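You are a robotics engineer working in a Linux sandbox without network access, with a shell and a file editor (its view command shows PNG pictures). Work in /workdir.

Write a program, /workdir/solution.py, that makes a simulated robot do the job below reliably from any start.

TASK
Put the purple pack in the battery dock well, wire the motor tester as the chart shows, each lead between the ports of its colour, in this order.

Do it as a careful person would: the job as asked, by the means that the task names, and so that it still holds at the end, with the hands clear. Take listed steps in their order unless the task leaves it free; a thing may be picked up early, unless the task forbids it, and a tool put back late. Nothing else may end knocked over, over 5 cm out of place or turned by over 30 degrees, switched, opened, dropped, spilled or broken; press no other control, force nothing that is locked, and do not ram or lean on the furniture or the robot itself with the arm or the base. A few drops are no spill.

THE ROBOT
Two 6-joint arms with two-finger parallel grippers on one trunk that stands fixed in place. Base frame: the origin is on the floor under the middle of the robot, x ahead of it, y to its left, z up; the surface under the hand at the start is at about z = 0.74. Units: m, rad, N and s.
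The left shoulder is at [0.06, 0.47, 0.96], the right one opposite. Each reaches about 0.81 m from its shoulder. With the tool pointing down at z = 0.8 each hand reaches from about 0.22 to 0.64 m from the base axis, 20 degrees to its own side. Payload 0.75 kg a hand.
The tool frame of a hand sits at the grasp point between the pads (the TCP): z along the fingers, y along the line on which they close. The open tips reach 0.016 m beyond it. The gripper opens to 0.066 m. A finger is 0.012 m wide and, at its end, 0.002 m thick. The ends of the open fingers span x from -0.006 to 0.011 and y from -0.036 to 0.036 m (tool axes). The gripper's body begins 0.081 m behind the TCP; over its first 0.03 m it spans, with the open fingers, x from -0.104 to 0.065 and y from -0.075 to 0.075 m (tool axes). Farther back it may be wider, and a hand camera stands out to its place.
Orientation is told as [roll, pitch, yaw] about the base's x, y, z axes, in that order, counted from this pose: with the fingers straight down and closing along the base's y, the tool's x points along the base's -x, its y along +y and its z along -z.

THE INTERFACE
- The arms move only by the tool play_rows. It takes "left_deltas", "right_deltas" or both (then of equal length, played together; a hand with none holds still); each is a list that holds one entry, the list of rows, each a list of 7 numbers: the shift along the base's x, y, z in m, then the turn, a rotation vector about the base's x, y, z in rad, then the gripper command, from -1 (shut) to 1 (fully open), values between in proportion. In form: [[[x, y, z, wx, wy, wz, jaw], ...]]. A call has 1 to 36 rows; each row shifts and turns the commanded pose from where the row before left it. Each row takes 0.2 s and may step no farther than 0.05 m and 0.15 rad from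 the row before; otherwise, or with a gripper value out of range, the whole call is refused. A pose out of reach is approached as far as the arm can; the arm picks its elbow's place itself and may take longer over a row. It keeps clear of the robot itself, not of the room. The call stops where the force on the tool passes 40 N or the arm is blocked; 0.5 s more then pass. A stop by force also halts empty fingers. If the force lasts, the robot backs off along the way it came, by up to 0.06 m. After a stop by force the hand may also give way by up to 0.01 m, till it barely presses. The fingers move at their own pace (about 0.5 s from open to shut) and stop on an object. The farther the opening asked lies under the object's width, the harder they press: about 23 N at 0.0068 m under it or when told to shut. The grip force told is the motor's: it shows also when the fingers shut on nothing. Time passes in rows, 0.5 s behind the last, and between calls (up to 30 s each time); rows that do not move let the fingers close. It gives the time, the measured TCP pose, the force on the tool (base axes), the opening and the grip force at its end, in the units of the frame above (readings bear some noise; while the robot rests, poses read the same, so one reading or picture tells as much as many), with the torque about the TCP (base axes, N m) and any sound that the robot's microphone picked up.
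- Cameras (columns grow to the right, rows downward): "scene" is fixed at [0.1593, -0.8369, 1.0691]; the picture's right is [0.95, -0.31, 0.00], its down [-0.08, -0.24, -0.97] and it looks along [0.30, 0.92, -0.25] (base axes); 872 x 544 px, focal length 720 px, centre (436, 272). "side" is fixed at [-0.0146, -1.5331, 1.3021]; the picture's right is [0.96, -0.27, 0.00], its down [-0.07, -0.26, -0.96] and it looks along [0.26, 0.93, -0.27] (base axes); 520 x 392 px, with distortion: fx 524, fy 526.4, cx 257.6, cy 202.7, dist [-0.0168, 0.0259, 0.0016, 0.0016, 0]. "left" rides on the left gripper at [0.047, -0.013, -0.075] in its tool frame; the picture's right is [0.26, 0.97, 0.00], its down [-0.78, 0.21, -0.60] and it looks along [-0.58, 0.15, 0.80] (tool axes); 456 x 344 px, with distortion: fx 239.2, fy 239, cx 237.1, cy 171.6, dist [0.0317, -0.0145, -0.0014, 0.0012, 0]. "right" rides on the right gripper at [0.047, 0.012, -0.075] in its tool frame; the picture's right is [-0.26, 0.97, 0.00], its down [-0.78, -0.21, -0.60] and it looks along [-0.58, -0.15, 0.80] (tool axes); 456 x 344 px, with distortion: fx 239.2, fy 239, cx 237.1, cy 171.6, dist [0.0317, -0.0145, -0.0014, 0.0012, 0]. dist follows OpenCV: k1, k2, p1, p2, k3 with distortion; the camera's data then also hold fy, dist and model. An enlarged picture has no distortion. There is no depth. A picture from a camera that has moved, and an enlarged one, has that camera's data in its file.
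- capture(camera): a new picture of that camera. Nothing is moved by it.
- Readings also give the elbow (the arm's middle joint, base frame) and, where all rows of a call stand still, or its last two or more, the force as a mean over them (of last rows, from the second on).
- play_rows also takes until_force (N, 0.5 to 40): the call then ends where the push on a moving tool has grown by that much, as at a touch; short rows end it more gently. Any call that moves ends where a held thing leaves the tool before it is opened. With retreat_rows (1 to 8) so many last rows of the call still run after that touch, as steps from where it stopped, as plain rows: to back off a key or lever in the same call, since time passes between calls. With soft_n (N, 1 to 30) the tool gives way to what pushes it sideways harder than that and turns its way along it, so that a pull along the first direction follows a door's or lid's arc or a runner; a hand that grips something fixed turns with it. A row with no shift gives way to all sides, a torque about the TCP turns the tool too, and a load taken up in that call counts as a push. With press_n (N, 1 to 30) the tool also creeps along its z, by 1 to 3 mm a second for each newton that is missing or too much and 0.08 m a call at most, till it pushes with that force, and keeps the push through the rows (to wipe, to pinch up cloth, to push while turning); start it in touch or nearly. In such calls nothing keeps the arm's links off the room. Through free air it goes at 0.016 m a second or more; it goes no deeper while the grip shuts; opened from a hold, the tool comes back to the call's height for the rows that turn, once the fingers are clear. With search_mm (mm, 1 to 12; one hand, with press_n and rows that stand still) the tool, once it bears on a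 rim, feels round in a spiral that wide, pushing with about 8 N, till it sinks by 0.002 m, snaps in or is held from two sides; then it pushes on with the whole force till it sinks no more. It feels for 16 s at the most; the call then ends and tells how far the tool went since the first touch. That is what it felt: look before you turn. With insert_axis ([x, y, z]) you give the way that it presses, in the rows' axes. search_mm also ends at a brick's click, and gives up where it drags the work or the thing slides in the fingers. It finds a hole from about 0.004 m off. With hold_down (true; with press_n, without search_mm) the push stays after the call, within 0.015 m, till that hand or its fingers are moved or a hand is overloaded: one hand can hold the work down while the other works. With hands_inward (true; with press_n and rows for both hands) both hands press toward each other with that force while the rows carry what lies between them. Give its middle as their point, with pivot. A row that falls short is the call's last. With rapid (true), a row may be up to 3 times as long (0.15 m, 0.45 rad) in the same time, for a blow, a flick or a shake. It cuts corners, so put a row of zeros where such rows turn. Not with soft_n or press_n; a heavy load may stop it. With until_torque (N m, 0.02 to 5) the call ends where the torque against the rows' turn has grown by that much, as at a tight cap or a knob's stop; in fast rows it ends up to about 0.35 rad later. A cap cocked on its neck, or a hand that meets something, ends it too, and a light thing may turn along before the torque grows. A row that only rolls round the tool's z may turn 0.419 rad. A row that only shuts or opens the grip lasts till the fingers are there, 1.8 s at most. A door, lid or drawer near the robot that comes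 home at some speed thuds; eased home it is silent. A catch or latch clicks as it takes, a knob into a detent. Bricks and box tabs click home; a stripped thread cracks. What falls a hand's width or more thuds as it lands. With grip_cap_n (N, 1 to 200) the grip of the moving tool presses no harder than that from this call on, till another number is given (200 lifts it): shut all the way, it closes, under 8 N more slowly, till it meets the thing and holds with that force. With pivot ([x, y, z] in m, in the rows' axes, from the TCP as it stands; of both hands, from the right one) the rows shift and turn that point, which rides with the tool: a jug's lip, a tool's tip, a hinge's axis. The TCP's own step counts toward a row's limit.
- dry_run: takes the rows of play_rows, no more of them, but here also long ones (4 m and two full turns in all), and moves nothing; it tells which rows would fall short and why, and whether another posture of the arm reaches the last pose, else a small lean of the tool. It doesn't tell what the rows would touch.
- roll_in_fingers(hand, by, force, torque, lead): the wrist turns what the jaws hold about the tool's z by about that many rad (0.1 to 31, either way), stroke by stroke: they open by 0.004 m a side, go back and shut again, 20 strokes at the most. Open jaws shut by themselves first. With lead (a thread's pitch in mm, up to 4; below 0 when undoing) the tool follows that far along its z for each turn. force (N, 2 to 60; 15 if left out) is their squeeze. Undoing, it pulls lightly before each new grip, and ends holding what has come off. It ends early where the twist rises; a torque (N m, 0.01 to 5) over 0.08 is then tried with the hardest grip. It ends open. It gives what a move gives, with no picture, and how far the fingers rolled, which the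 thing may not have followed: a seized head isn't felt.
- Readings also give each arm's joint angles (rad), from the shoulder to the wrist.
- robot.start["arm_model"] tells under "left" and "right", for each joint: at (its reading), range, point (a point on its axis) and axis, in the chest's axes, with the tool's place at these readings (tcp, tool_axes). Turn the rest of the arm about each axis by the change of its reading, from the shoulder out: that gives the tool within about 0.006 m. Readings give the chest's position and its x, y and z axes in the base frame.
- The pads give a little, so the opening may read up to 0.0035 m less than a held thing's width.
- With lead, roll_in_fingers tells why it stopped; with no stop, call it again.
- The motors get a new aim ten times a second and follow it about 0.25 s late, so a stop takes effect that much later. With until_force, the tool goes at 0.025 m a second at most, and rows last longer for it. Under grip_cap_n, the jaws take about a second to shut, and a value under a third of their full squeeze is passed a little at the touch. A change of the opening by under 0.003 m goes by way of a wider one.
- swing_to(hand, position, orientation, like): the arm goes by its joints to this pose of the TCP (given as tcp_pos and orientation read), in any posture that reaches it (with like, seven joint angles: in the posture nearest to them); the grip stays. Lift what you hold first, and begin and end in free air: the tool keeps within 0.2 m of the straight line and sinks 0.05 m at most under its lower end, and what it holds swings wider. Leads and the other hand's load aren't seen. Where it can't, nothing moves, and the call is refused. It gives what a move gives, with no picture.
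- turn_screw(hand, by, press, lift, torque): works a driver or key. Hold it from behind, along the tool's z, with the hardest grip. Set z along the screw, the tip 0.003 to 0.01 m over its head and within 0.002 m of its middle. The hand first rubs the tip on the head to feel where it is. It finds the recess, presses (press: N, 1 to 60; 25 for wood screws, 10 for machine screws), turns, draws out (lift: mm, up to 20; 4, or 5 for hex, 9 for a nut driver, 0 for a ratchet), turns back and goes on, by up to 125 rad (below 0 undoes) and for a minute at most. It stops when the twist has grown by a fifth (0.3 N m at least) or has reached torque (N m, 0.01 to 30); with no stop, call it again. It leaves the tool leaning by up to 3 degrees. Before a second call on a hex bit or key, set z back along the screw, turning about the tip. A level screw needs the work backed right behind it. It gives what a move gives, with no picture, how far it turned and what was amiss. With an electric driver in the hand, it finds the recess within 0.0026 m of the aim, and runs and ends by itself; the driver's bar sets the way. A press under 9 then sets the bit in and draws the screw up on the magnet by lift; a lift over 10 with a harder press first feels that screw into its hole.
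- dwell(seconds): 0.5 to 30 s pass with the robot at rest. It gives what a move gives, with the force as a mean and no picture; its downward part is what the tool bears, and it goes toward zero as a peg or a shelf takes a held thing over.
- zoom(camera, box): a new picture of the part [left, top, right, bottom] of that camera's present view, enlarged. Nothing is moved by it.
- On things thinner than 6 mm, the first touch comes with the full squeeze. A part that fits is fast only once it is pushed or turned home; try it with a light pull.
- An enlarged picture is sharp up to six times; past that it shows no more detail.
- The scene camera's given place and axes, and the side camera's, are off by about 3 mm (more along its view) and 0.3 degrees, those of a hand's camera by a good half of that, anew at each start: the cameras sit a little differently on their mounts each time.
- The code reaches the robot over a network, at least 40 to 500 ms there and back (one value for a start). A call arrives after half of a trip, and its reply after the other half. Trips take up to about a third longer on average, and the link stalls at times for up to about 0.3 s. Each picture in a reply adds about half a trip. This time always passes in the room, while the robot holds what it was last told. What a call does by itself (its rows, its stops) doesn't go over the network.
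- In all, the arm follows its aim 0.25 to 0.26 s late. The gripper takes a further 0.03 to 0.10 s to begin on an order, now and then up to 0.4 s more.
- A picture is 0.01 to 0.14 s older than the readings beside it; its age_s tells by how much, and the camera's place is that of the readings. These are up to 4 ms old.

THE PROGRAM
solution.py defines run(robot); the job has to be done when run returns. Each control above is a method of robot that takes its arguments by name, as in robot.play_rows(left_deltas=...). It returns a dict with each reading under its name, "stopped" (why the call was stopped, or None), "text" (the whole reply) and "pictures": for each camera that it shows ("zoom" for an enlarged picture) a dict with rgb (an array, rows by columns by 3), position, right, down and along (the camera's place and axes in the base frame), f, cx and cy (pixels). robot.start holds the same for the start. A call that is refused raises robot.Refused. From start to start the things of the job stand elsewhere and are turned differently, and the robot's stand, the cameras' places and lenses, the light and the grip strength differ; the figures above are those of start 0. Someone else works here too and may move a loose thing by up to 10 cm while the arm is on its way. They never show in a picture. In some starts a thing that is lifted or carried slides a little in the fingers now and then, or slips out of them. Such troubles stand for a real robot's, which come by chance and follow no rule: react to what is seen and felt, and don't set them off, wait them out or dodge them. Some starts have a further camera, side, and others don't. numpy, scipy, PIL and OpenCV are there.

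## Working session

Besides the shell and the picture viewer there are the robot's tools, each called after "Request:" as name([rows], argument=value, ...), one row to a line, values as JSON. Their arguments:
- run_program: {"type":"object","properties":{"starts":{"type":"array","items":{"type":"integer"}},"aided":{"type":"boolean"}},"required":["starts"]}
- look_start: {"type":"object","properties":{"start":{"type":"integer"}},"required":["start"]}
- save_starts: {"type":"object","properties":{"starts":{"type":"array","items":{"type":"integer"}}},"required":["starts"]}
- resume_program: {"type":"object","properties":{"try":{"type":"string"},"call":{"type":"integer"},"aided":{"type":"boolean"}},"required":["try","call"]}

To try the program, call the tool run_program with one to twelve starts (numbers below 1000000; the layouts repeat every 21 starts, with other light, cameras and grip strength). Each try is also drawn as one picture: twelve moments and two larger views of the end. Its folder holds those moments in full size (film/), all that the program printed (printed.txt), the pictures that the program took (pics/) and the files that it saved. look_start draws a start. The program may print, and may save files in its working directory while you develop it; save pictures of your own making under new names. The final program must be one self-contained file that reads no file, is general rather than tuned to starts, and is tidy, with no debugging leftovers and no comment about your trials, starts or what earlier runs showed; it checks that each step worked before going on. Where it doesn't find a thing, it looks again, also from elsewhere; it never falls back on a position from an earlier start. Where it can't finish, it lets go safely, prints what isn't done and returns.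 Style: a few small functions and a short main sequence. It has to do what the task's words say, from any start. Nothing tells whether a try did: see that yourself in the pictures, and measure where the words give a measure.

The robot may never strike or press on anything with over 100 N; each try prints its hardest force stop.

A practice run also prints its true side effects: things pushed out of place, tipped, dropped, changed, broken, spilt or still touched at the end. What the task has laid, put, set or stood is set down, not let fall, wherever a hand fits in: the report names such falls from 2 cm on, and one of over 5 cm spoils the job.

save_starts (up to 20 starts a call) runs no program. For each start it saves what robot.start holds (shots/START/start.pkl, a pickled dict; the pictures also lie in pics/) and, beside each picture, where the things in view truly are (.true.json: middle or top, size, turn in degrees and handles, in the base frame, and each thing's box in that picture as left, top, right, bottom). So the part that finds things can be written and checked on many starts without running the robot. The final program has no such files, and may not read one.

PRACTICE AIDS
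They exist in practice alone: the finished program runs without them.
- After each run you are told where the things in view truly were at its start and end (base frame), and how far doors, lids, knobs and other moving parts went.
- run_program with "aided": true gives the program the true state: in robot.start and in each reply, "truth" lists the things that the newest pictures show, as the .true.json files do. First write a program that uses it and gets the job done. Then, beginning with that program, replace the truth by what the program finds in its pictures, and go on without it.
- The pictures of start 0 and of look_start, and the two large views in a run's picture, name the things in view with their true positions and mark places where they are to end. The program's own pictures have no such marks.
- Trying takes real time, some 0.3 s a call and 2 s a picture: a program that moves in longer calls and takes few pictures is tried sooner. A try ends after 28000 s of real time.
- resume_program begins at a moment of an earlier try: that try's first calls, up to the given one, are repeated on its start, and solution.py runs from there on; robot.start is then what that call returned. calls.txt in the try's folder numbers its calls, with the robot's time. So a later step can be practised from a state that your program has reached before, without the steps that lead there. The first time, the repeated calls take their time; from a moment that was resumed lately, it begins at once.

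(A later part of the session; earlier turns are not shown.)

```bash
cd /workdir; cat src/b_bench.py src/c_plug.py
```

```text
# ---------------------------------------------------------------- the bench

PAINT = dict(mat=(100, 135, 105), table=(195, 160, 118), tester=(78, 93, 102), motor=(103, 91, 83),
             dock=(224, 195, 162), ring=(165, 152, 140), purple=(150, 58, 165), white=(250, 240, 220),
             orange=(243, 118, 35), yellow=(237, 195, 39), blue=(46, 92, 170), red=(205, 40, 30),
             black=(32, 26, 22), shade=(70, 30, 80))
TOP = 34 * MM
PORT_ROW = dict(white=48, orange=16, yellow=-16, blue=-48)
SUPPLY_ROW = dict(red=18, black=-18)
MAT = mm(-261.9, 92.8, -177.6, 521.9)
WORKTOP = mm(-294, 140, -250, 700)
SOLIDS = mm((-63, 63, 78, 229, 0, 33.5), (-63, 63, 268, 322, 0, 33.5), (-25, 25, 322, 405, 0, 48),
            (-75, 75, 66, 241, 0, 3.5), (-75, 75, 256, 419, 0, 3.5), (-66, 66, -41, 41, 0, 3.5),
            (-54, 54, -29, 29, 0, 16))


def edge(a, b, left, right, count, ridge=False):
    """Model rows along a level edge (mm): place, direction, colour step from right to left, ridge flag."""
    a, b = mm(*a), mm(*b)
    step = np.log(np.add(PAINT[left], 25.0) / np.add(PAINT[right], 25.0))
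    return [[*(a + (b - a) * t), *unit(b - a), *step, ridge] for t in (np.arange(count) + 0.5) / count]


def rectangle(x, y, z, dx, dy, inner, outer, counts, cut=1.5):
    corners = np.array([(x - dx, y - dy, z), (x + dx, y - dy, z), (x + dx, y + dy, z), (x - dx, y + dy, z)])
    rows = []
    for k, (a, b) in enumerate(zip(corners, np.roll(corners, -1, 0))):
        rows += edge(a + cut * unit(b - a), b - cut * unit(b - a), inner, outer, counts[k % 2])
    return rows


def hole(x, y, z, radius):
    rows = []
    for a in np.arange(8) * np.pi / 4:
        rim, tangent = (x, y, z) + radius * rot_z(a)[:, 0], 0.1 * rot_z(a)[:, 1]
        rows += edge(rim - tangent, rim + tangent, "black", "ring", 1)
    return rows


def bench_model():
    """The mat with its grid, the coloured labels with their ports, the display and the dock."""
    rows = rectangle(-84.55, 172.15, 0, 177.35, 349.75, "mat", "table", (24, 48))
    for x in np.arange(-227.27, 80, 50):
        rows += edge((x, -155, 0), (x, 500, 0), "white", "mat", 80, ridge=True)
    for y in np.arange(-147.95, 510, 50):
        rows += edge((-240, y, 0), (70, y, 0), "white", "mat", 40, ridge=True)
    for colour, x in PORT_ROW.items():
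        for box, label, port in (("tester", 187.1, 212), ("motor", 307.2, 282)):
            rows += rectangle(x, label, 34, 7.6, 13.1, colour, box, (4, 6))
            slot = rectangle(x, port, 34, 2.55, 6.4, "black", "ring", (1, 3), 0.5)
            rows += slot if colour == "white" else hole(x, port, 34, 2.05)
    for colour, x in SUPPLY_ROW.items():
        rows += rectangle(x, 118.05, 34, 6.5, 14.05, colour, "tester", (4, 6)) + hole(x, 92, 34, 3.05)
    rows += rectangle(-46, 126.1, 34, 9.9, 38, "black", "tester", (4, 14))
    rows += rectangle(0, 0, 3.4, 66, 40, "dock", "mat", (20, 12), 3)
    return np.array(rows)


BENCH = bench_model()


def hidden(points, eye, solids):
    """Which points lie behind one of the boxes, seen from the eye."""
    sight = eye - points
    sight[np.abs(sight) < 1e-9] = 1e-9
    blocked = np.zeros(len(points), bool)
    for box in solids:
        t = np.stack([(box[0::2] - points) / sight, (box[1::2] - points) / sight])
        enter, leave = t.min(0).max(1), t.max(0).min(1)
        blocked |= (leave > np.maximum(enter, 1e-4)) & (enter < 1)
    return blocked


# ---------------------------------------------------------------- locating a camera

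class View:
    """A picture with its camera's pose p, R (columns: right, down, along)."""

    def __init__(self, picture):
        self.rgb, self.f = picture["rgb"], picture["f"]
        self.centre = np.array([picture["cx"], picture["cy"]]) - 0.5
        self.p = np.array(picture["position"], float)
        self.R = Rotation.from_matrix(np.array([picture[k] for k in ("right", "down", "along")]).T).as_matrix()
        self.smooth = cv2.GaussianBlur(self.rgb.astype(np.float32), (0, 0), 0.8)
        self.log = np.log(self.smooth + 25)
        self.free = np.ones(self.rgb.shape[:2], np.float32)

    def within(self, p, R):
        """The same view, told in the frame that has the pose p, R."""
        other = copy.copy(self)
        other.p, other.R = R.T @ (self.p - p), R.T @ self.R
        return other

    def pixel(self, points):
        q = (points - self.p) @ self.R
        return self.centre + self.f * q[..., :2] / np.maximum(q[..., 2:], 1e-4)

    def ray(self, pixels):
        return np.insert((pixels - self.centre) / self.f, 2, 1, -1) @ self.R.T

    def shows(self, points):
        return sample(self.free, self.pixel(points), cv2.BORDER_CONSTANT) > 0.99

    def gradient(self, points, normals):
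        """How many pixels each point moves along its normal in the picture, per metre of shift."""
        depth = (points - self.p) @ self.R[:, 2:]
        off_centre = (normals * (self.pixel(points) - self.centre)).sum(1)
        return np.c_[normals * self.f, -off_centre] / depth @ self.R.T


def sample(image, pixels, border=cv2.BORDER_REPLICATE):
    flat = np.clip(pixels.reshape(-1, 2), -9, 9999).astype(np.float32)
    grid = np.resize(flat, (len(flat) // 512 + 1, 512, 2))
    values = cv2.remap(image, grid, None, cv2.INTER_LINEAR, borderMode=border)
    return values.reshape(-1, *image.shape[2:])[:len(flat)].reshape(*pixels.shape[:-1], *image.shape[2:])


def across(image, pixels, normals, reach):
    """A function that gives the colour profiles along the normals, shifted by up to four pixels."""
    line = pixels[:, None] + normals[:, None] * np.arange(-reach - 4, reach + 5)[:, None]
    tangent = normals[:, None, ::-1] * [-1, 1]
    profile = sum(sample(image, line + side * tangent) for side in (-1.5, 0, 1.5)) / 3
    return lambda shift: profile[:, 4 + shift:profile.shape[1] - 4 + shift]


def edge_responses(view, model, solids, reach):
    """For each visible model point: the match along its normal, its raw strength and the pose Jacobian."""
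    model = model[view.shows(model[:, :3])]
    model = model[~hidden(model[:, :3], view.p, solids)]
    points, direction, step, is_ridge = model[:, :3], model[:, 3:6], model[:, None, 6:9], model[:, 9:] > 0
    pixels = view.pixel(points)
    normals = unit(view.pixel(points + direction * 1e-4) - pixels)[:, ::-1] * [-1, 1]
    scale = (normals * (view.pixel(points + np.cross(UP, direction) * 1e-4) - pixels)).sum(1) * 10
    normals *= np.sign(scale)[:, None]
    at = across(view.log, pixels, normals, reach)
    along = ((at(1) - at(-1)) * unit(step)).sum(2)
    alike = np.clip((unit(at(2) - at(-2)) * unit(step)).sum(2), 0, 1)
    edges = np.tanh(2.5 * along / np.linalg.norm(step, axis=2)) * alike**4
    width = np.clip(np.round(np.abs(scale) / 2 - 0.2), 0, 2).astype(int)[:, None, None]
    a, b = np.choose(width, [at(2), at(3), at(4)]), np.choose(width, [at(-2), at(-3), at(-4)])
    crest = (at(0) - (a + b) / 2)[..., 0]
    on_mat = np.minimum(a[..., 1] - a[..., 0], b[..., 1] - b[..., 0]) > 0
    ridges = np.tanh(12 * (crest - 0.35 * np.abs(a - b)[..., 0])) * on_mat
    g = view.gradient(points, normals)
    match = np.clip(np.where(is_ridge, ridges, edges), 0, 1)
    return match, np.where(is_ridge, crest, along), -np.c_[g, np.cross(points - view.p, g)], is_ridge


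def nearest_peaks(match, raw):
    """The offset in pixels of the best nearby peak of each profile, and its weight."""
    reach = match.shape[1] // 2
    offsets, rows = np.arange(-reach, reach + 1), np.arange(len(match))
    peaks = match * (raw >= np.roll(raw, 1, 1)) * (raw >= np.roll(raw, -1, 1)) * (np.abs(offsets) < reach)
    j = np.clip((peaks / (1 + (offsets / reach)**2)).argmax(1), 1, 2 * reach - 1)
    a, b, c = raw[rows, j - 1], raw[rows, j], raw[rows, j + 1]
    return offsets[j] + np.clip(0.5 * (a - c) / np.minimum(a - 2 * b + c, -1e-6), -0.5, 0.5), peaks[rows, j]


def robust_step(J, offsets, weights, error, information, reach):
    """The pose step that fits the edge offsets, outliers aside: step, final weights and information."""
    step = np.zeros(J.shape[1])
    for scale in (reach / 2, reach / 4, 0.6):
        w = weights / (1 + ((offsets - J @ step) / scale)**2)**2
        H = (J.T * w) @ J + information
        step = np.linalg.solve(H, J.T @ (w * offsets) - information @ error)
    return step, w, H


def polish_camera(view, model, solids, prior, information):
    for reach in (6, 4, 3, 3):
        match, raw, J, _ = edge_responses(view, model, solids, reach)
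        error = difference((view.p, view.R), prior)
        step, w, H = robust_step(J, *nearest_peaks(match, raw), error, information, reach)
        view.p, view.R = view.p + step[:3], rot(step[3:]) @ view.R
    return w.sum() - error @ information @ error / 2, view.p, view.R, np.linalg.inv(H)


def locate(view, model, solids, covariance, tries=4):
    """Searches the camera pose at which the model's edges fit: score, p, R and covariance."""
    view, rng = copy.copy(view), np.random.default_rng(0)
    prior, spread = (view.p, view.R), np.linalg.cholesky(covariance)
    J = edge_responses(view, model, solids, 1)[2]
    if len(J) < 20:
        return 0, *prior, covariance
    reach = int(np.clip(3 * np.median(np.linalg.norm(J @ spread, axis=1)), 6, 90))
    match, _, J, is_ridge = edge_responses(view, model, solids, reach)
    some = rng.permutation(len(J))[:500]
    match, J = (match * (2 - is_ridge))[some].astype(np.float32), J[some] @ spread

    def score(guesses, blur):
        soft = cv2.GaussianBlur(match, (2 * int(3 * blur) + 1, 1), blur)
        soft = np.pad(soft - soft.mean(1)[:, None], ((0, 0), (1, 1)))
        j = np.clip(np.rint(guesses @ J.T).astype(int) + reach + 1, 0, 2 * reach + 2)
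        return soft[np.arange(len(J)), j].sum(-1) * blur - (guesses**2).sum(-1) / 2

    guesses, blur = rng.normal(size=(4000, 6)) * 1.2, max(reach / 14, 1)
    guesses = guesses[np.argsort(-score(guesses, blur))[:24]]
    for k in range(6):
        guesses, scores = climb(guesses, lambda g: score(g, max(blur * 0.8**(k + 1), 1)), 0.35 * 0.7**k, rng)
    fits, tried = [], []
    for guess in guesses[np.argsort(-scores)]:
        if len(tried) < tries and all(np.abs(J @ (guess - other)).mean() > 3 for other in tried):
            tried.append(guess)
            view.p, view.R = prior[0] + (spread @ guess)[:3], rot((spread @ guess)[3:]) @ prior[1]
            fits.append(polish_camera(view, model, solids, prior, np.linalg.inv(covariance)))
    return max(fits, key=lambda fit: fit[0])


def climb(guesses, score, step, rng, count=60):
    """Moves each guess to the best of its random neighbours."""
    near = guesses[:, None] + rng.normal(size=(len(guesses), count, guesses.shape[1])) * step
    near[:, 0] = guesses
    scores = score(near)
    return near[np.arange(len(near)), scores.argmax(1)], scores.max(1)


def greenness(rgb):
    r, g, b = np.log(rgb.astype(np.float32) + 10).transpose(2, 0, 1)
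    return np.clip((g - np.maximum(r, b - 0.05) - 0.02) / 0.08, 0, 1)


def find_bench(picture):
    """The bench frame's origin in the base frame, from a picture that shows the mat, and the fit's score."""
    view, cell = View(picture), 4 * MM
    floor = np.stack(np.meshgrid(np.arange(0, 0.9, cell), np.arange(-0.7, 0.9, cell), TABLE, indexing="ij"), -1)[:, :, 0]
    green = (sample(greenness(view.rgb), view.pixel(floor)) - 0.15) * view.shows(floor)
    size = np.round((MAT[1::2] - MAT[0::2]) / cell).astype(int)
    cover = cv2.boxFilter(green, -1, (size[1], size[0]), normalize=False, borderType=cv2.BORDER_CONSTANT)
    origin = floor.reshape(-1, 3)[cover.argmax()] - np.r_[(MAT[1::2] + MAT[0::2]) / 2, 0]
    spread = np.diag([0.015, 0.02, 0.004, 0.006, 0.006, 0.006])
    score, eye, _, _ = locate(view.within(origin, np.eye(3)), BENCH, SOLIDS, spread**2, 6)
    return view.p - eye, score


# ---------------------------------------------------------------- seeing plugs

HUES = dict(orange=-45, yellow=-83, blue=128, red=-4, purple=53)
FRONT, REAR, TAIL = 14 * MM, -10 * MM, -19 * MM


def rings(power, *sections):
    """The vertices of a convex part, from its sections (z, half thickness, half width) in mm."""
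    a = np.arange(24) * np.pi / 12
    x, y = (np.sign(c) * np.abs(c)**power for c in (np.cos(a), np.sin(a)))
    return np.concatenate([np.c_[x * s[1], y * s[-1], np.full(24, s[0])] for s in sections]) * MM


RELIEF = rings(1, (-10, 3.75), (-19, 2.35))
ROUND = rings(1, (14, 5.3), (13.4, 5.9), (-9.1, 5.9), (-10, 5))
FLAT = rings(0.27, (14, 4.4, 7.6), (13.6, 4.8, 8), (-9.1, 4.8, 8), (-10, 3.9, 7.1))
JACK = ROUND, RELIEF, rings(1, (14, 1.75), (25.9, 1.75), (27.9, 0.7))
BARREL = ROUND, RELIEF, rings(1, (14, 2.75), (21.8, 2.75), (23, 1.5))
USB = FLAT, RELIEF, rings(0.15, (14, 2.25, 6), (21.5, 2.25, 6), (23, 1, 5))
SHAPES = dict(white=USB, orange=JACK, yellow=JACK, blue=JACK, red=BARREL, black=BARREL)


@dataclass
class Plug:
    """A plug's pose: p lies on its axis in the body, z points to the pin, y along the body's width."""
    colour: str
    p: np.ndarray
    R: np.ndarray
    score: float = 0

    @property
    def axis(self):
        return self.R[:, 2]

    @property
    def keyed(self):
        return SHAPES[self.colour] is USB

    @property
    def size(self):
        """The body's half thickness and half width, and how far the pin's tip is from p."""
        body, _, pin = SHAPES[self.colour]
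        return body[:, 0].max(), body[:, 1].max(), pin[:, 2].max()

    @property
    def tip(self):
        return self.p + self.axis * self.size[2]

    def within(self, p, R):
        return Plug(self.colour, R.T @ (self.p - p), R.T @ self.R, self.score)

    @property
    def slant(self):
        """For a plug told in a tool's frame: the degrees between its axis and the fingers."""
        return np.degrees(np.arctan2(self.axis[0], self.axis[2]))


def tints(view):
    """Saturation, hue and brightness of each pixel, with the mat as the white balance."""
    log = np.log(view.rgb.astype(np.float32) + 10)
    mat = log[(greenness(view.rgb) > 0.7) & (view.free > 0)]
    log -= np.median(mat, 0) if len(mat) > 500 else np.log([132, 164, 130])
    chroma = (log[..., 0] - log[..., 1] - 0.26) + 1j * (log[..., 2] - log[..., 1] - 0.14)
    return np.abs(chroma), np.angle(chroma, deg=True), log.mean(2)


def likeness(view, colour):
    saturation, hue, light = tints(view)
    if colour == "white":
        return ramp(saturation, 0.2, 0.1) * ramp(light, -0.5, 0.5)
    if colour == "black":
        return ramp(saturation, 0.45, 0.3) * ramp(light, -0.35, -0.95)
    least = 0.3 if colour in ("orange", "blue") else 0.2
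    return ramp(saturation, least, least + 0.2) * ramp(np.abs(hue - HUES[colour]), 24, 14)


def corners(box):
    return np.array(list(itertools.product(box[0:2], box[2:4], box[4:6])))


def colour_map(view, colour, lookalikes):
    """Two layers: how like the colour each pixel is, and whether the pixel counts."""
    rays = view.ray(np.dstack(np.indices(view.free.shape)[::-1]))
    below = view.p[:2] - rays[..., :2] * view.p[2] / np.minimum(rays[..., 2:], -1e-3)
    counts = view.free * ((below > WORKTOP[0::2]) & (below < WORKTOP[1::2])).all(2)
    for points in lookalikes:
        if ((points - view.p) @ view.R[:, 2]).min() > 0.01:
            cv2.fillConvexPoly(counts, cv2.convexHull(np.int32(view.pixel(points))), 0)
    like = np.float32(likeness(view, colour) * counts)
    if colour == "black":
        highlight = np.ones((int(5 * MM * view.f / view.p[2]) | 1,) * 2)
        like = cv2.morphologyEx(like, cv2.MORPH_CLOSE, highlight)
    return np.dstack([like * counts, counts]).astype(np.float32)


def template(colour):
    """Groups of points (along, sideways): the body and the tail, then four that lie outside the plug."""
    wide = SHAPES[colour] is USB
    side = 10.5 if wide else 8.5
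    groups = [itertools.product((-8, -3, 2, 7, 12), (-3.8, 0, 3.8)), [(z, 0) for z in (-13, -16, -20, -24)],
              [(z, side) for z in (-7, -1, 5, 11)], [(z, -side) for z in (-7, -1, 5, 11)],
              [(-15, -6.5), (-15, 6.5), (-22, -5.5), (-22, 5.5)], [(26 if wide else 17.5, y) for y in (-4.5, -3, 3, 4.5)]]
    groups = [list(group) for group in groups]
    return np.concatenate(groups) * MM, np.repeat(np.eye(6), [len(group) for group in groups], 0)


def direction(azimuth, dip):
    return np.stack([np.cos(azimuth) * np.cos(dip), np.sin(azimuth) * np.cos(dip), -np.sin(dip)], -1)


def ground(points, solids):
    """The height of what lies under each point."""
    x, y = points[..., :1], points[..., 1:2]
    inside = (x > solids[:, 0]) & (x < solids[:, 1]) & (y > solids[:, 2]) & (y < solids[:, 3])
    return (inside * solids[:, 5]).max(-1)


def template_score(guesses, colour, views, maps, solids):
    """Rates guesses (x, y, z, azimuth, dip) by their colours in the views that show them, and by how they rest."""
    points, groups = template(colour)
    flat = guesses.reshape(-1, 5)
    p, axis = flat[:, :3], direction(flat[:, 3], flat[:, 4])
    total, seen = np.zeros(len(p)), np.full(len(p), 0.2 * np.sqrt(len(views)))
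    for view, layers in zip(views, maps):
        i = np.flatnonzero(view.shows(p))
        side = unit(np.cross(axis[i], p[i] - view.p))
        places = p[i, None] + axis[i, None] * points[:, :1] + side[:, None] * points[:, 1:]
        values = sample(layers, view.pixel(places), cv2.BORDER_CONSTANT)
        sums, counts = values[..., 0] @ groups, values[..., 1] @ groups
        mean = (sums + 0.1) / (counts + 0.3)
        fit = 0.75 * mean[:, 0] + 0.25 * mean[:, 1] - 0.35 * mean[:, 2:].max(1) - 0.65 * mean[:, 2:].mean(1)
        weight = (counts[:, 0] / groups[:, 0].sum())**3 * ~hidden(p[i], view.p, solids)
        total[i] += (fit - 0.25) * weight
        seen[i] += weight
    ends = p[:, None] + axis[:, None] * [[REAR], [FRONT], [22 * MM]]
    air = (ends[..., 2] - ground(ends, solids) - mm(5, 5, 1)).min(1)
    total -= 0.08 * ramp(air, 0, 0.03) + ramp(air, -0.001, -0.008) + 0.06 * np.abs(flat[:, 4])
    return (total / seen).reshape(guesses.shape[:-1])


def blobs(view, layers, count=7):
    """Rays to the patches that are as thick as a plug's body."""
    radius = 4 * MM * view.f / view.p[2]
    core, halo = (cv2.GaussianBlur(layers[..., 0], (0, 0), radius * k) for k in (0.7, 2.5))
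    strength = core - 0.8 * halo
    peaks = np.argwhere((strength > 0.1) & (strength == cv2.dilate(strength, np.ones((int(4 * radius) | 1,) * 2))))
    return view.ray(peaks[np.argsort(-strength[tuple(peaks.T)])[:count], ::-1].astype(float))


def find_plugs(views, colour, solids, lookalikes, region):
    """The plugs of this colour that the views show within the region (least and greatest x and y)."""
    maps, rng = [colour_map(view, colour, lookalikes) for view in views], np.random.default_rng(0)
    poses = np.array(list(itertools.product(mm(5.5, 13, 21, 30, 40), np.arange(20) * np.pi / 10, (0, 0.4, 0.8, 1.2))))
    seeds = []

    def score(guesses):
        return template_score(guesses, colour, views, maps, solids)

    for view, layers in zip(views, maps):
        for ray in blobs(view, layers):
            p = view.p + ray * (poses[:, :1] - view.p[2]) / min(ray[2], -1e-3)
            guesses = np.c_[p, poses[:, 1:]][((p[:, :2] > region[0::2]) & (p[:, :2] < region[1::2])).all(1)]
            if len(guesses):
                seeds += list(guesses[np.argsort(-score(guesses))[:3]])
    if not seeds:
        return []
    guesses = np.array(seeds)
    for k in range(8):
        guesses, scores = climb(guesses, score, np.array([0.003, 0.003, 0.003, 0.2, 0.15]) * 0.78**k, rng)
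        guesses, scores = guesses[np.argsort(-scores)], np.sort(scores)[::-1]
        rivals = np.tril(np.linalg.norm(guesses[:, None, :3] - guesses[:, :3], axis=2) < 0.02, -1).sum(1)
        keep = np.flatnonzero(rivals < (6 if k < 7 else 1))[:36]
        guesses, scores = guesses[keep], scores[keep]
    return [Plug(colour, guess[:3], frame(direction(*guess[3:]), rot_z(guess[3])[:, 1]), value)
            for guess, value in zip(guesses, scores) if value > 0.12]


def outline(view, plug, spacing=1.2 * MM):
    """Points on the plug's silhouette, their outward normals in the picture, and their weights."""
    parts = [plug.p + vertices @ plug.R.T for vertices in SHAPES[plug.colour]]
    hulls = [part[cv2.convexHull(np.float32(view.pixel(part)), returnPoints=False)[:, 0]] for part in parts]
    polygons = [view.pixel(hull) for hull in hulls]
    sides = [np.roll(polygon, -1, 0) - polygon for polygon in polygons]
    normals = [unit(side)[:, ::-1] * [1, -1] for side in sides]
    pitch, found = spacing * view.f / np.linalg.norm(plug.p - view.p), []
    for k, hull in enumerate(hulls):
        run = np.r_[0, np.cumsum(np.linalg.norm(sides[k], axis=1))]
        where = np.interp(np.arange(pitch / 2, run[-1], pitch), run, np.arange(len(run)))
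        i = where.astype(int) % len(hull)
        points = hull[i] + (np.roll(hull, -1, 0) - hull)[i] * (where % 1)[:, None]
        keep = np.ones(len(points), bool)
        for other in {0, 1, 2} - {k}:
            outside = ((view.pixel(points)[:, None] - polygons[other]) * normals[other]).sum(2).max(1)
            keep &= outside > pitch / 4
        found.append(np.c_[points, normals[k][i], np.full(len(i), 0.5 if k == 2 else 1)][keep])
    found = np.concatenate(found)
    return found[:, :3], found[:, 3:5], found[:, 5]


def contrast(view, pixels, normals, reach):
    """How clear a colour step there is along each normal, and its raw strength."""
    at = across(view.smooth, pixels, normals, reach)
    step, level = at(1) - at(-1), (at(1) + at(-1)) / 2 + 25
    relative = step / level
    clear = np.linalg.norm(relative - 0.6 * relative.mean(2, keepdims=True), axis=2)
    return np.tanh(clear / 0.1), np.linalg.norm(step - 0.6 * step.mean(2, keepdims=True), axis=2)


def polish_plug(plug, views, prior, spread):
    """Fits the silhouette to the edges; `spread` is the prior's, in the plug's own axes."""
    axes = np.kron(np.eye(2), prior.R)
    information = axes @ np.diag(1 / np.square(spread)) @ axes.T
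    for reach in (6, 4, 3, 3):
        rows, possible = [], 0
        for view in views:
            points, normals, weights = outline(view, plug)
            offsets, clear = nearest_peaks(*contrast(view, view.pixel(points), normals, reach))
            g, weights = view.gradient(points, normals), weights * view.shows(points)
            rows.append(np.c_[g, np.cross(points - plug.p, g), offsets, clear * weights])
            possible += weights.sum()
        rows, error = np.concatenate(rows), difference((plug.p, plug.R), (prior.p, prior.R))
        step, w, _ = robust_step(rows[:, :6], rows[:, 6], rows[:, 7], error, information, reach)
        plug = Plug(plug.colour, plug.p + step[:3], rot(step[3:]) @ plug.R)
    plug.score = (w.sum() - error @ information @ error / 2) / (possible + 10)
    return plug


def edge_field(view):
    """How clearly each pixel lies on an edge, as a vector at twice the angle of the edge's normal."""
    steps = [cv2.Sobel(view.log, cv2.CV_32F, *order, ksize=1) for order in ((1, 0), (0, 1))]
    dx, dy = (step - 0.6 * step.mean(2, keepdims=True) for step in steps)
    energy = (dx * dx + dy * dy).sum(2) + 0.06**2
    return np.dstack([(dx * dx - dy * dy).sum(2), 2 * (dx * dy).sum(2)]) * (view.free / energy)[..., None]


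def fit_plug(views, expected, spread):
    """The best outline fit near the expected pose; `spread` is its uncertainty in the plug's own axes."""
    rng, fields = np.random.default_rng(0), [edge_field(view) for view in views]
    outlines = [outline(view, expected) for view in views]

    def poses(guesses):
        steps = guesses.reshape(-1, 6) * spread
        return expected.p + steps[:, :3] @ expected.R.T, expected.R @ rot(steps[:, 3:])

    def score(guesses, blur):
        (p, R), total = poses(guesses), 0
        for view, edges, (points, normals, weights) in zip(views, fields, outlines):
            places = p[:, None] + (points - expected.p) @ expected.R @ R.transpose(0, 2, 1)
            soft = cv2.GaussianBlur(edges, (0, 0), max(blur * view.f / np.linalg.norm(expected.p - view.p), 0.5))
            wanted = np.c_[normals[:, 0]**2 - normals[:, 1]**2, 2 * normals[:, 0] * normals[:, 1]]
            total += np.maximum((sample(soft, view.pixel(places)) * wanted).sum(2), 0) @ weights
        return total.reshape(guesses.shape[:-1]) - (guesses**2).sum(-1) / 4

    guesses = rng.normal(size=(4000, 6))
    guesses = guesses[np.argsort(-score(guesses, 0.4 * MM))[:30]]
    for k in range(7):
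        guesses, scores = climb(guesses, lambda g: score(g, 0.35 * MM * 0.8**k), 0.3 * 0.72**k, rng)
    starts = [Plug(expected.colour, p, R) for p, R in zip(*poses(guesses[np.argsort(-scores)[:6]]))]
    return max((polish_plug(start, views, expected, spread) for start in starts), key=lambda fit: fit.score)


# ---------------------------------------------------------------- seeing the pack

def pack_model():
    """The top of the pack; x points to its PLUS end and z = 0 is its underside."""
    rows = rectangle(0, 0, 25, 10.2, 21.3, "white", "purple", (6, 16))
    for beside in ("mat", "shade"):
        rows += rectangle(0, 0, 25, 48, 23.5, "purple", beside, (20, 10), 3)
    for colour, side in (("red", 1), ("black", -1)):
        rows += rectangle(19.5 * side, 0, 25, 5.5, 14, colour, "purple", (4, 12)) + hole(35 * side, 0, 25, 3.05)
    return np.array(rows)


PACK = pack_model()
PACK_PATCHES = dict(purple=((-44, -29, 29, 44), (-19, -9, 9, 19)), white=((-7, 7), (-19, -9, 9, 19)),
                    red=((16, 23), (-12, -4, 4, 12)), black=((-16, -23), (-12, -4, 4, 12)))


def fit_pack(view, pose, spread):
    """Score and pose of the pack, searched near the given pose; `spread` is in the pack's axes."""
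    local, lever = view.within(*pose), np.diag(spread)
    lever[:3, 3:] = np.cross(lever[3:, 3:], local.p).T
    score, eye, axes, _ = locate(local, PACK, [], lever @ lever.T)
    R = view.R @ axes.T
    return score, (view.p - R @ eye, R)


def find_pack(view):
    """Score and pose of the pack that lies label up anywhere in the view."""
    rng = np.random.default_rng(0)
    maps = {colour: cv2.GaussianBlur(likeness(view, colour) * view.free, (0, 0), 1.2) for colour in PACK_PATCHES}
    rays = view.ray(rng.permutation(np.argwhere(maps["purple"] > 0.7))[:200, ::-1].astype(float))
    if len(rays) < 100:
        return 0, None

    def score(guesses):
        total = 0
        for colour, (xs, ys) in PACK_PATCHES.items():
            spots = np.add.outer(mm(*xs), 1j * mm(*ys)).ravel() * np.exp(1j * guesses[..., 2:])
            points = np.stack([spots.real + guesses[..., :1], spots.imag + guesses[..., 1:2], 0 * spots.real + 0.025], -1)
            total += sample(maps[colour], view.pixel(points), cv2.BORDER_CONSTANT).mean(-1)
        return total

    centres = view.p + rays * (0.025 - view.p[2]) / np.minimum(rays[:, 2:], -1e-3)
    guesses = np.array([(*centre[:2], yaw) for centre in centres for yaw in np.arange(24) * np.pi / 12])
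    guesses = guesses[np.argsort(-score(guesses))[:30]]
    for k in range(6):
        guesses, scores = climb(guesses, score, np.array([0.004, 0.004, 0.12]) * 0.7**k, rng)
    x, y, yaw = guesses[scores.argmax()]
    return fit_pack(view, (np.array([x, y, 0]), rot_z(yaw)), np.r_[mm(4, 4, 4), 0.06, 0.06, 0.08])
```

```bash
cd /workdir; cat src/e_plan.py src/f_job.py src/g_pack.py
```

```text
# ---------------------------------------------------------------- planning

@dataclass
class Port:
    name: str
    colour: str
    p: np.ndarray
    filled: bool = False

    @property
    def seat(self):
        """The pose of a plug that is right home."""
        return Plug(self.colour, self.p + UP * FRONT, frame(-UP, Y))


@dataclass(order=True)
class Option:
    """A pose of an arm's pads; lower costs are better."""
    cost: float
    arm: Arm = field(compare=False, default=None)
    p: np.ndarray = field(compare=False, default=None)
    R: np.ndarray = field(compare=False, default=None)


def block(x, y, z, pitch=16):
    return np.array(list(itertools.product(*(np.linspace(a, b, (b - a) // pitch + 2) for a, b in (x, y, z))))) * MM


def hand_points(gap, side):
    """Points on the fingers, the gripper's body and its two cameras, from the pads."""
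    parts = [block((-36, 33), (-75, 75), (-96, -81), 24), block((-30, 30), (-30, 30), (-200, -130), 40),
             block((41, 65), (-12, 12), (-91, -67)) + [0, 13 * MM * side, 0],
             mm(*[(x, y, z) for x, z in ((-103, -95), (-113, -117), (-75, -100), (-50, -105)) for y in (-22, 0, 22)])]
    for sections in (finger_sections(gap, -1), finger_sections(gap, 1)):
        parts += [a + (b - a) * t for a, b in zip(sections, sections[1:]) for t in (0, 0.25, 0.5, 0.75)]
    return np.concatenate(parts) - PAD


def strain(q):
    """How near joint angles come to a stretched arm, a straight wrist or a limit."""
    easy, hard = np.array([0.8, 0.5, -1.8, -2.2, -2.5]), np.array([0.5, 0.2, -2.08, -2.85, -2.95])
    shares = (easy - [q[2], q[4], -q[4], -abs(q[3]), -abs(q[5])]) / (easy - hard)
    return np.inf if shares.max() > 1 else 2 * (np.maximum(shares, 0)**2).sum()


def crowding(bench, options, gap):
    """How near the hand comes to the table, the chart or an obstacle, for each of the options."""
    local = hand_points(gap, options[0].arm.side)
    points = np.array([option.p + local @ option.R.T for option in options], np.float32)
    room = np.minimum(points[..., 2], 0.85 * (bench.depth - points[..., 0]) + 0.5 * points[..., 2])
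    for box in np.float32(bench.obstacles):
        outside = np.maximum(box[0::2] - points, points - box[1::2])
        room = np.minimum(room, np.linalg.norm(np.maximum(outside, 0), axis=2) + np.minimum(outside.max(2), 0))
    lever = np.linalg.norm(local, axis=1)
    least = (room / lever)[:, lever > 25 * MM].min(1)
    return np.where((least < 0.04) | (room.min(1) < -0.5 * MM), np.inf, 2 * ramp(least, 0.2, 0.04)**2)


def best(bench, options, gap):
    """The option of one arm that costs least, with strain and crowding counted in."""
    options = [Option(o.cost + strain(o.arm.solve(o.p, o.R)), o.arm, o.p, o.R) for o in options if o.R[2, 2] < -0.4]
    options = sorted(o for o in options if o.cost < np.inf)[:150]
    if options:
        for option, extra in zip(options, crowding(bench, options, gap)):
            option.cost += extra
    return min(options, default=Option(np.inf))


def needed(option, what):
    if option.cost == np.inf:
        raise Setback("no pose " + what)
    return option


def plan_view(bench, arm, target, distance, heading, lean):
    """A pose from which the camera sees the target beyond the fingertips."""
    options, ahead = [], np.array([-0.1 * distance, 0, distance])
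    for spin, more, roll in itertools.product((0, -25, 25, -50, 50, -90, 90), (0, -15, 15, -30, 30), (0, -15, 15, -30, 30)):
        R = tool(heading + spin, lean + more, roll)
        options.append(Option(abs(spin) / 50 + abs(more) / 30 + abs(roll) / 30, arm, target - R @ ahead, R))
    return best(bench, options, FULL_OPENING)


def opening_for(plug):
    return 2 * plug.size[1] + 10 * MM


def plan_grasp(bench, arm, plug, loyalty=0):
    """The fingers close across the body, at a slant that spares the pivoting if there is room for that."""
    options, tips = [], np.concatenate([finger_sections(opening_for(plug), side)[0] for side in (-1, 1)]) - PAD
    rolls = [(flip + roll, abs(roll) / 20) for flip in (0, 180) for roll in (-24, -12, 0, 12, 24)]
    for roll, penalty in rolls if plug.keyed else [(roll, 0) for roll in range(0, 360, 10)]:
        for slant in (40, 46, 52, 70, 80, 90, 100, 110, 120, 130):
            R = plug.R @ rot_z(np.radians(roll)) @ rot_y(-np.radians(slant))
            points = plug.p + tips @ R.T
            lift = max(0, (ground(points, bench.solids) - points[:, 2]).max() + 0.4 * MM)
            cost = abs(slant - 46) / 40 if slant < 60 else 1.2 + ramp(slant, 90, 130)
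            cost += loyalty and loyalty * np.linalg.norm(rotvec(R @ arm.pose()[1].T))
            if lift < 4.6 * MM:
                options.append(Option(cost + penalty + 2 * R[2, 1]**2 + (lift / 0.005)**2, arm, plug.p + UP * lift, R))
    return best(bench, options, opening_for(plug))


def upright(held, heading):
    """The tool's axes that stand the held plug on its pin."""
    return tool(heading, 0) @ held.R.T


def plan_insertion(bench, arm, port, held=None):
    held, options = held or Plug(port.colour, PAD, rot_y(np.radians(48))), []
    for heading in [0] if held.keyed else range(-80, 90, 10):
        R = upright(held, heading)
        options.append(Option((heading / 60)**2, arm, port.seat.p + R @ (PAD - held.p), R))
    return best(bench, options, 20 * MM)


def plan_release(bench, arm, held, spots, azimuth):
    """A pose that lays the held plug on one of the spots (cost, place), pointing about that way."""
    options = []
    for (cost, spot), spin, dip in itertools.product(spots, range(-150, 181, 30), (0, 15, 30, 45, 60)):
        axis = direction(azimuth + np.radians(spin), np.radians(dip))
        R = frame(axis, np.cross(axis, UP)) @ held.R.T
        p = spot + UP * max(10 * MM, 3 * MM - held.size[2] * axis[2]) + R @ (PAD - held.p)
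        options.append(Option(cost + abs(spin) / 90 + (dip / 35)**2, arm, p, R))
    return best(bench, options, opening_for(held))


EDGE_BEFORE, EDGE_AFTER = mm(-11.5, 0, 30), mm(-9.3, 0, 1.5)


def plan_pivot(bench, arm, anchor):
    """The pose in which the edge of a box has pushed the held plug's tail up against the fingers."""
    edges = [(mm(-63, y, 34), 0) for y in (100, 120, 140, 160, 180, 200, 295)]
    edges += [(bench.pack[0] + mm(-47.5, 0, 25), 0), (bench.pack[0] + mm(-15, -23, 25), 90)]
    options = []
    for (point, heading), lean, roll in itertools.product(edges, (-5, 5, 12, 20), (-20, -10, 0, 10, 20)):
        R = tool(heading, lean, roll)
        pull = 0 if anchor is None else (max(np.linalg.norm(point - anchor) - 0.11, 0) / 0.035)**2
        cost = ((lean - 5) / 15)**2 + (roll / 12)**2 + pull + (point[2] < TOP)
        options.append(Option(cost, arm, point - R @ (EDGE_AFTER + mm(0, 0, 5) - PAD), R))
    return best(bench, options, 12 * MM)


DOCKED = mm(0, 0, 4), np.eye(3)
PACK_LIFT = 24 * MM


def pack_grips():
    """Costs and poses of the pads in the pack's frame; the fingertips stay above the dock's walls."""
    for heading, lean, along in itertools.product((0, 180), range(-32, 45, 8), (-12, 0, 12)):
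        R = tool(heading, lean)
        depth = ((finger_sections(0, 1)[0] - PAD) @ R[2]).min()
        yield (lean / 45)**2 + abs(along) / 20, mm(along, 0, 14.5) - UP * depth, R


def plan_carry(bench, arm, start, goal):
    """The cheapest way to carry the pack level from one pose to the other: cost, grip and the pack's poses."""
    plans = [(np.inf, None, None)]
    yaw = np.arctan2(start[1][1, 0], start[1][0, 0])
    turn = rotvec(goal[1] @ rot_z(-yaw))[2]
    for angle in (turn, turn - 2 * np.pi * np.sign(turn)):
        steps = np.linspace(0, 1, int(abs(angle) / 0.4) + 3)
        way = [(np.r_[start[0][:2] + (goal[0] - start[0])[:2] * t, PACK_LIFT], rot_z(yaw + angle * t)) for t in steps]
        for cost, pad, axes in pack_grips():
            options = [Option(0, arm, p + R @ pad, R @ axes) for p, R in (start, *way, goal)]
            joints = np.array([arm.solve(option.p, option.R) for option in options])
            cost += max(map(strain, joints)) + abs(angle) / 6
            if cost < min(plan[0] for plan in plans) and np.abs(np.diff(joints, axis=0)).max() < 1.2:
                plans.append((cost + crowding(bench, options, FULL_OPENING).max(), (pad, axes), way))
    return min(plans, key=lambda plan: plan[0])


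def plan_pack(bench, arm, pose):
    """Grip, way and goal of the pack's next move: into the dock, or to where it can be gripped better."""
    plans = [(*plan_carry(bench, arm, pose, DOCKED), DOCKED)]
    for yaw in np.radians([0, 40, -40, 80, -80]) if plans[0][0] > 2.5 else []:
        halt = mm(20, -110, 0), rot_z(yaw)
        cost, grip, way = plan_carry(bench, arm, pose, halt)
        plans.append((cost + plan_carry(bench, arm, halt, DOCKED)[0] + 0.5, grip, way, halt))
    return min(plans, key=lambda plan: plan[0])


# ---------------------------------------------------------------- the job's state

# Keep-out zones: whatever stands beyond the mat's left end.
BEYOND = mm((-130, 0, 525, 900, 0, 45))


class Bench:
    """The arms, and what is known of the things on the bench."""

    def __init__(self, arms):
        self.arms, self.pack, self.depth = arms, None, 0.1
        self.overview, self.misses, self.rng = [], [], np.random.default_rng(0)
        self.leads = {colour: [Port("motor", colour, mm(x, 282, 34)), Port("tester", colour, mm(x, 212, 34))]
                      for colour, x in PORT_ROW.items()}

    def note_docked(self, p, R):
        self.pack, self.depth = (p, R), 0.1
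        for colour, x in SUPPLY_ROW.items():
            on_pack = p + R @ mm(35 * np.sign(x), 0, 25)
            self.leads[colour] = [Port("tester", colour, mm(x, 92, 34)), Port("pack", colour, np.r_[on_pack[:2], 29 * MM])]

    @property
    def solids(self):
        return np.vstack([SOLIDS, mm(-48, 48, -23.5, 23.5, 0, 28.5)]) if self.pack else SOLIDS

    @property
    def obstacles(self):
        """The solids, the plugs that are in, and the loops of the finished leads."""
        boxes = [*self.solids, BEYOND[0]]
        for ports in self.leads.values():
            points = np.array([port.p for port in ports if port.filled])
            if len(points):
                low, high = points.min(0) - mm(7, 7, 0), points.max(0) + mm(7, 7, 40 * len(points))
                boxes.append(np.c_[low, high].ravel())
        return np.array(boxes)

    def lookalikes(self, colour):
        """The corners of the fixed things that might be taken for a plug of this colour."""
        boxes = [mm(-27, 27, 312, 407, 0, 52), mm(-58, 58, -32, 32, 0, 29)]
        if colour in PORT_ROW:
            boxes += [mm(PORT_ROW[colour] - 10, PORT_ROW[colour] + 10, y - 16, y + 16, 34, 34) for y in (187, 307)]
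        else:
            boxes += [mm(SUPPLY_ROW[colour] - 9, SUPPLY_ROW[colour] + 9, 102, 134, 34, 34)]
        boxes += dict(black=[mm(-58, -34, 86, 166, 34, 34)], white=[mm(-68, 68, -42, 42, 0, 16)]).get(colour, [])
        return [corners(box) for box in boxes]

    def loose_plugs(self, views, colour, centre, reach):
        """The plugs that the views show near the centre, but for those that are in."""
        region = np.repeat(centre[:2], 2) + reach * np.array([-1, 1, -1, 1])
        seats = [port.seat.p for port in self.leads[colour] if port.filled]
        plugs = find_plugs(views, colour, self.solids, self.lookalikes(colour), region)
        return [plug for plug in plugs if all(np.linalg.norm(plug.p - seat - UP * 0.01) > 0.03 for seat in seats)]


def travel(bench, arm, p, R, at=PAD, least=0.06):
    """Parks the other arm, then goes to the pose, crossing over no lower than is safe."""
    for other in bench.arms:
        if other is not arm:
            park(bench, other)
    cross(bench, arm, p, R, at, least)


def cross(bench, arm, p, R, at, least):
    here, axes = arm.pose(at)
    for height in np.arange(least, 0.25, 0.025):
        rise, fall = ((np.r_[point[:2], max(point[2], height)], turn) for point, turn in ((here, axes), (p, R)))
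        way = arm.path(arm.solve(*rise, at), *fall, at, 0.5)
        if crowding(bench, [Option(0, arm, *arm.pose(PAD, q)) for q in way], max(arm.opening, arm.gap)).max() < 1.5:
            break
    stops = [pose for pose, end in ((rise, here), (fall, p)) if pose[0][2] > end[2] + 5 * MM]
    arm.move(*stops, (p, R), at=at)


def park(bench, arm):
    if not arm.parked:
        cross(bench, arm, np.array([0.27, -0.36 * arm.side, 1.02]) + arm.errors[12:], tool(0, 0), PAD, 0.15)
        arm.parked = True


def look_at(bench, arm, target, distance, heading, lean):
    pose = needed(plan_view(bench, arm, target, distance, heading, lean), "to look from")
    arm.opening = FULL_OPENING
    travel(bench, arm, pose.p, pose.R)
    return arm.look()


# Where each hand looks to cover its half of the bench: x, y, distance, heading and lean.
SURVEY = dict(left=[(-60, 250, 220, -10, 0), (-30, 250, 120, 5, 42), (-170, 110, 190, -40, 0), (-170, 260, 200, -90, -10),
                    (-170, 440, 210, -90, -10), (-160, 380, 190, 60, -20)],
              right=[(-60, 40, 220, 10, 0), (-30, 50, 120, 0, 42), (-170, 50, 200, 80, -10), (-170, -130, 210, 90, -10),
                     (20, -120, 200, 20, 0)])


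def survey(bench, arm, vary=0):
    """Takes the overview of one half afresh; the pictures also calibrate the arm."""
    bench.overview = [view for view in bench.overview if view.hand != arm.name]
    for x, y, distance, heading, lean in SURVEY[arm.name] + vary * bench.rng.uniform(-1, 1, 5) * [40, 40, 20, 35, 8]:
        bench.overview.append(look_at(bench, arm, mm(x, y, 0), distance * MM, heading, lean))


# ---------------------------------------------------------------- docking the pack

def sight_pack(bench, arm):
    """The pack's pose, from a view aimed at the place where it was last seen."""
    score, pose = max(map(find_pack, bench.overview), key=lambda found: found[0])
    for heading in (20, 80, -30) if score else ():
        bench.depth = max(0.1, pose[0][0] + 0.055)
        view = look_at(bench, arm, pose[0] + UP * 0.025, 0.13, heading, 5)
        score, seen = find_pack(view)
        if score > 40 and np.linalg.norm(seen[0] - pose[0]) < 0.03:
            bench.overview.append(view)
            return seen
        pose = seen or pose
    raise Setback("the pack is not in sight")


def track_pack(arm, pose):
    score, pose = fit_pack(arm.look(), pose, np.r_[mm(2, 2, 2), 0.03, 0.05, 0.03])
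    if score < 22:
        raise Setback("the pack is not where it was")
    return pose


def is_docked(pose):
    miss = difference(pose, DOCKED)
    return bool(np.all(np.abs(miss) < np.r_[mm(4, 4, 3), 0.07, 0.05, 0.07]))


def check_pack_grip(arm):
    if not 42 * MM < arm.gap < 49 * MM:
        raise Setback("the pack is not between the fingers")


def grasp_pack(bench, arm, pose, pad, axes):
    arm.opening = FULL_OPENING
    for height in (0.065, 0.025):
        travel(bench, arm, pose[0] + pose[1] @ pad + UP * height, pose[1] @ axes, least=height)
        pose = track_pack(arm, pose)
    p, R = pose[0] + pose[1] @ pad, pose[1] @ axes
    arm.move((p + UP * 5 * MM, R), speed=0.4)
    arm.nudge(p, R)
    arm.settle(p, R, tolerance=1.2 * MM)
    arm.grip(0, grip_cap_n=200)
    check_pack_grip(arm)


def lower_pack(arm, goal, pad, axes):
    """Measures the pack in the fingers and lowers it till it stands on the goal; off a rim it lifts and tries anew."""
    at, turn = PAD - axes.T @ pad, axes.T
    for shift in mm((0, 0, 0), (0, 0, 0), (1.5, 0, 0), (-1.5, 0, 0), (0, 1.5, 0), (0, -1.5, 0)):
        check_pack_grip(arm)
        pose = track_pack(arm, (arm.pose(at)[0], arm.pose()[1] @ turn))
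        p, R = arm.pose(np.zeros(3))
        at, turn = R.T @ (pose[0] - p), R.T @ pose[1]
        p, R = goal[0] + shift, goal[1] @ turn.T
        arm.nudge(p + UP * 17 * MM, R, at)
        arm.settle(p + UP * 15 * MM, R, at)
        for height, push in ((11, 0.001), (7, 0.5), (3, 0.5), (0, 1), (-2, 2)):
            arm.nudge(p + UP * max(height * MM, arm.pose(at)[0][2] - p[2] - 5 * MM), R, at, push)
        if arm.pose(at)[0][2] < p[2] + 2.5 * MM:
            return
        arm.move((p + UP * 19 * MM, R), at=at, speed=0.3)
    raise Setback("the pack does not go down")


def release_pack(arm):
    arm.nudge(*arm.pose(), push=0.001)
    arm.grip(FULL_OPENING)
    p, R = arm.pose()
    arm.move((p + UP * 0.05, R), speed=0.5)


def move_pack(bench, arm, pose):
    cost, grip, way, goal = plan_pack(bench, arm, pose)
    if cost == np.inf:
        raise Setback("no way to carry the pack")
    grasp_pack(bench, arm, pose, *grip)
    bench.overview = []
    arm.move(*[(p + R @ grip[0], R @ grip[1]) for p, R in way], speed=0.7)
    lower_pack(arm, goal, *grip)
    release_pack(arm)
    bench.overview = [arm.look()]


def put_pack_down(arm):
    """After a setback: lowers the pack, if it is still held, till something bears it."""
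    if arm.opening == 0:
        for _ in range(12 * (arm.gap > 0.03)):
            p, R = arm.pose()
            arm.nudge(p - UP * 3 * MM, R, push=1)
            if arm.pose()[0][2] > p[2] - 0.7 * MM:
                break
        release_pack(arm)


def dock_pack(bench):
    arm = bench.arms[1]
    for attempt in range(8):
        try:
            if not bench.overview:
                survey(bench, arm, vary=attempt > 0)
            pose = sight_pack(bench, arm)
            if is_docked(pose):
                bench.note_docked(*pose)
                return True
            move_pack(bench, arm, pose)
        except Setback as setback:
            print("pack:", setback)
            put_pack_down(arm)
            bench.overview = []
    return False
```

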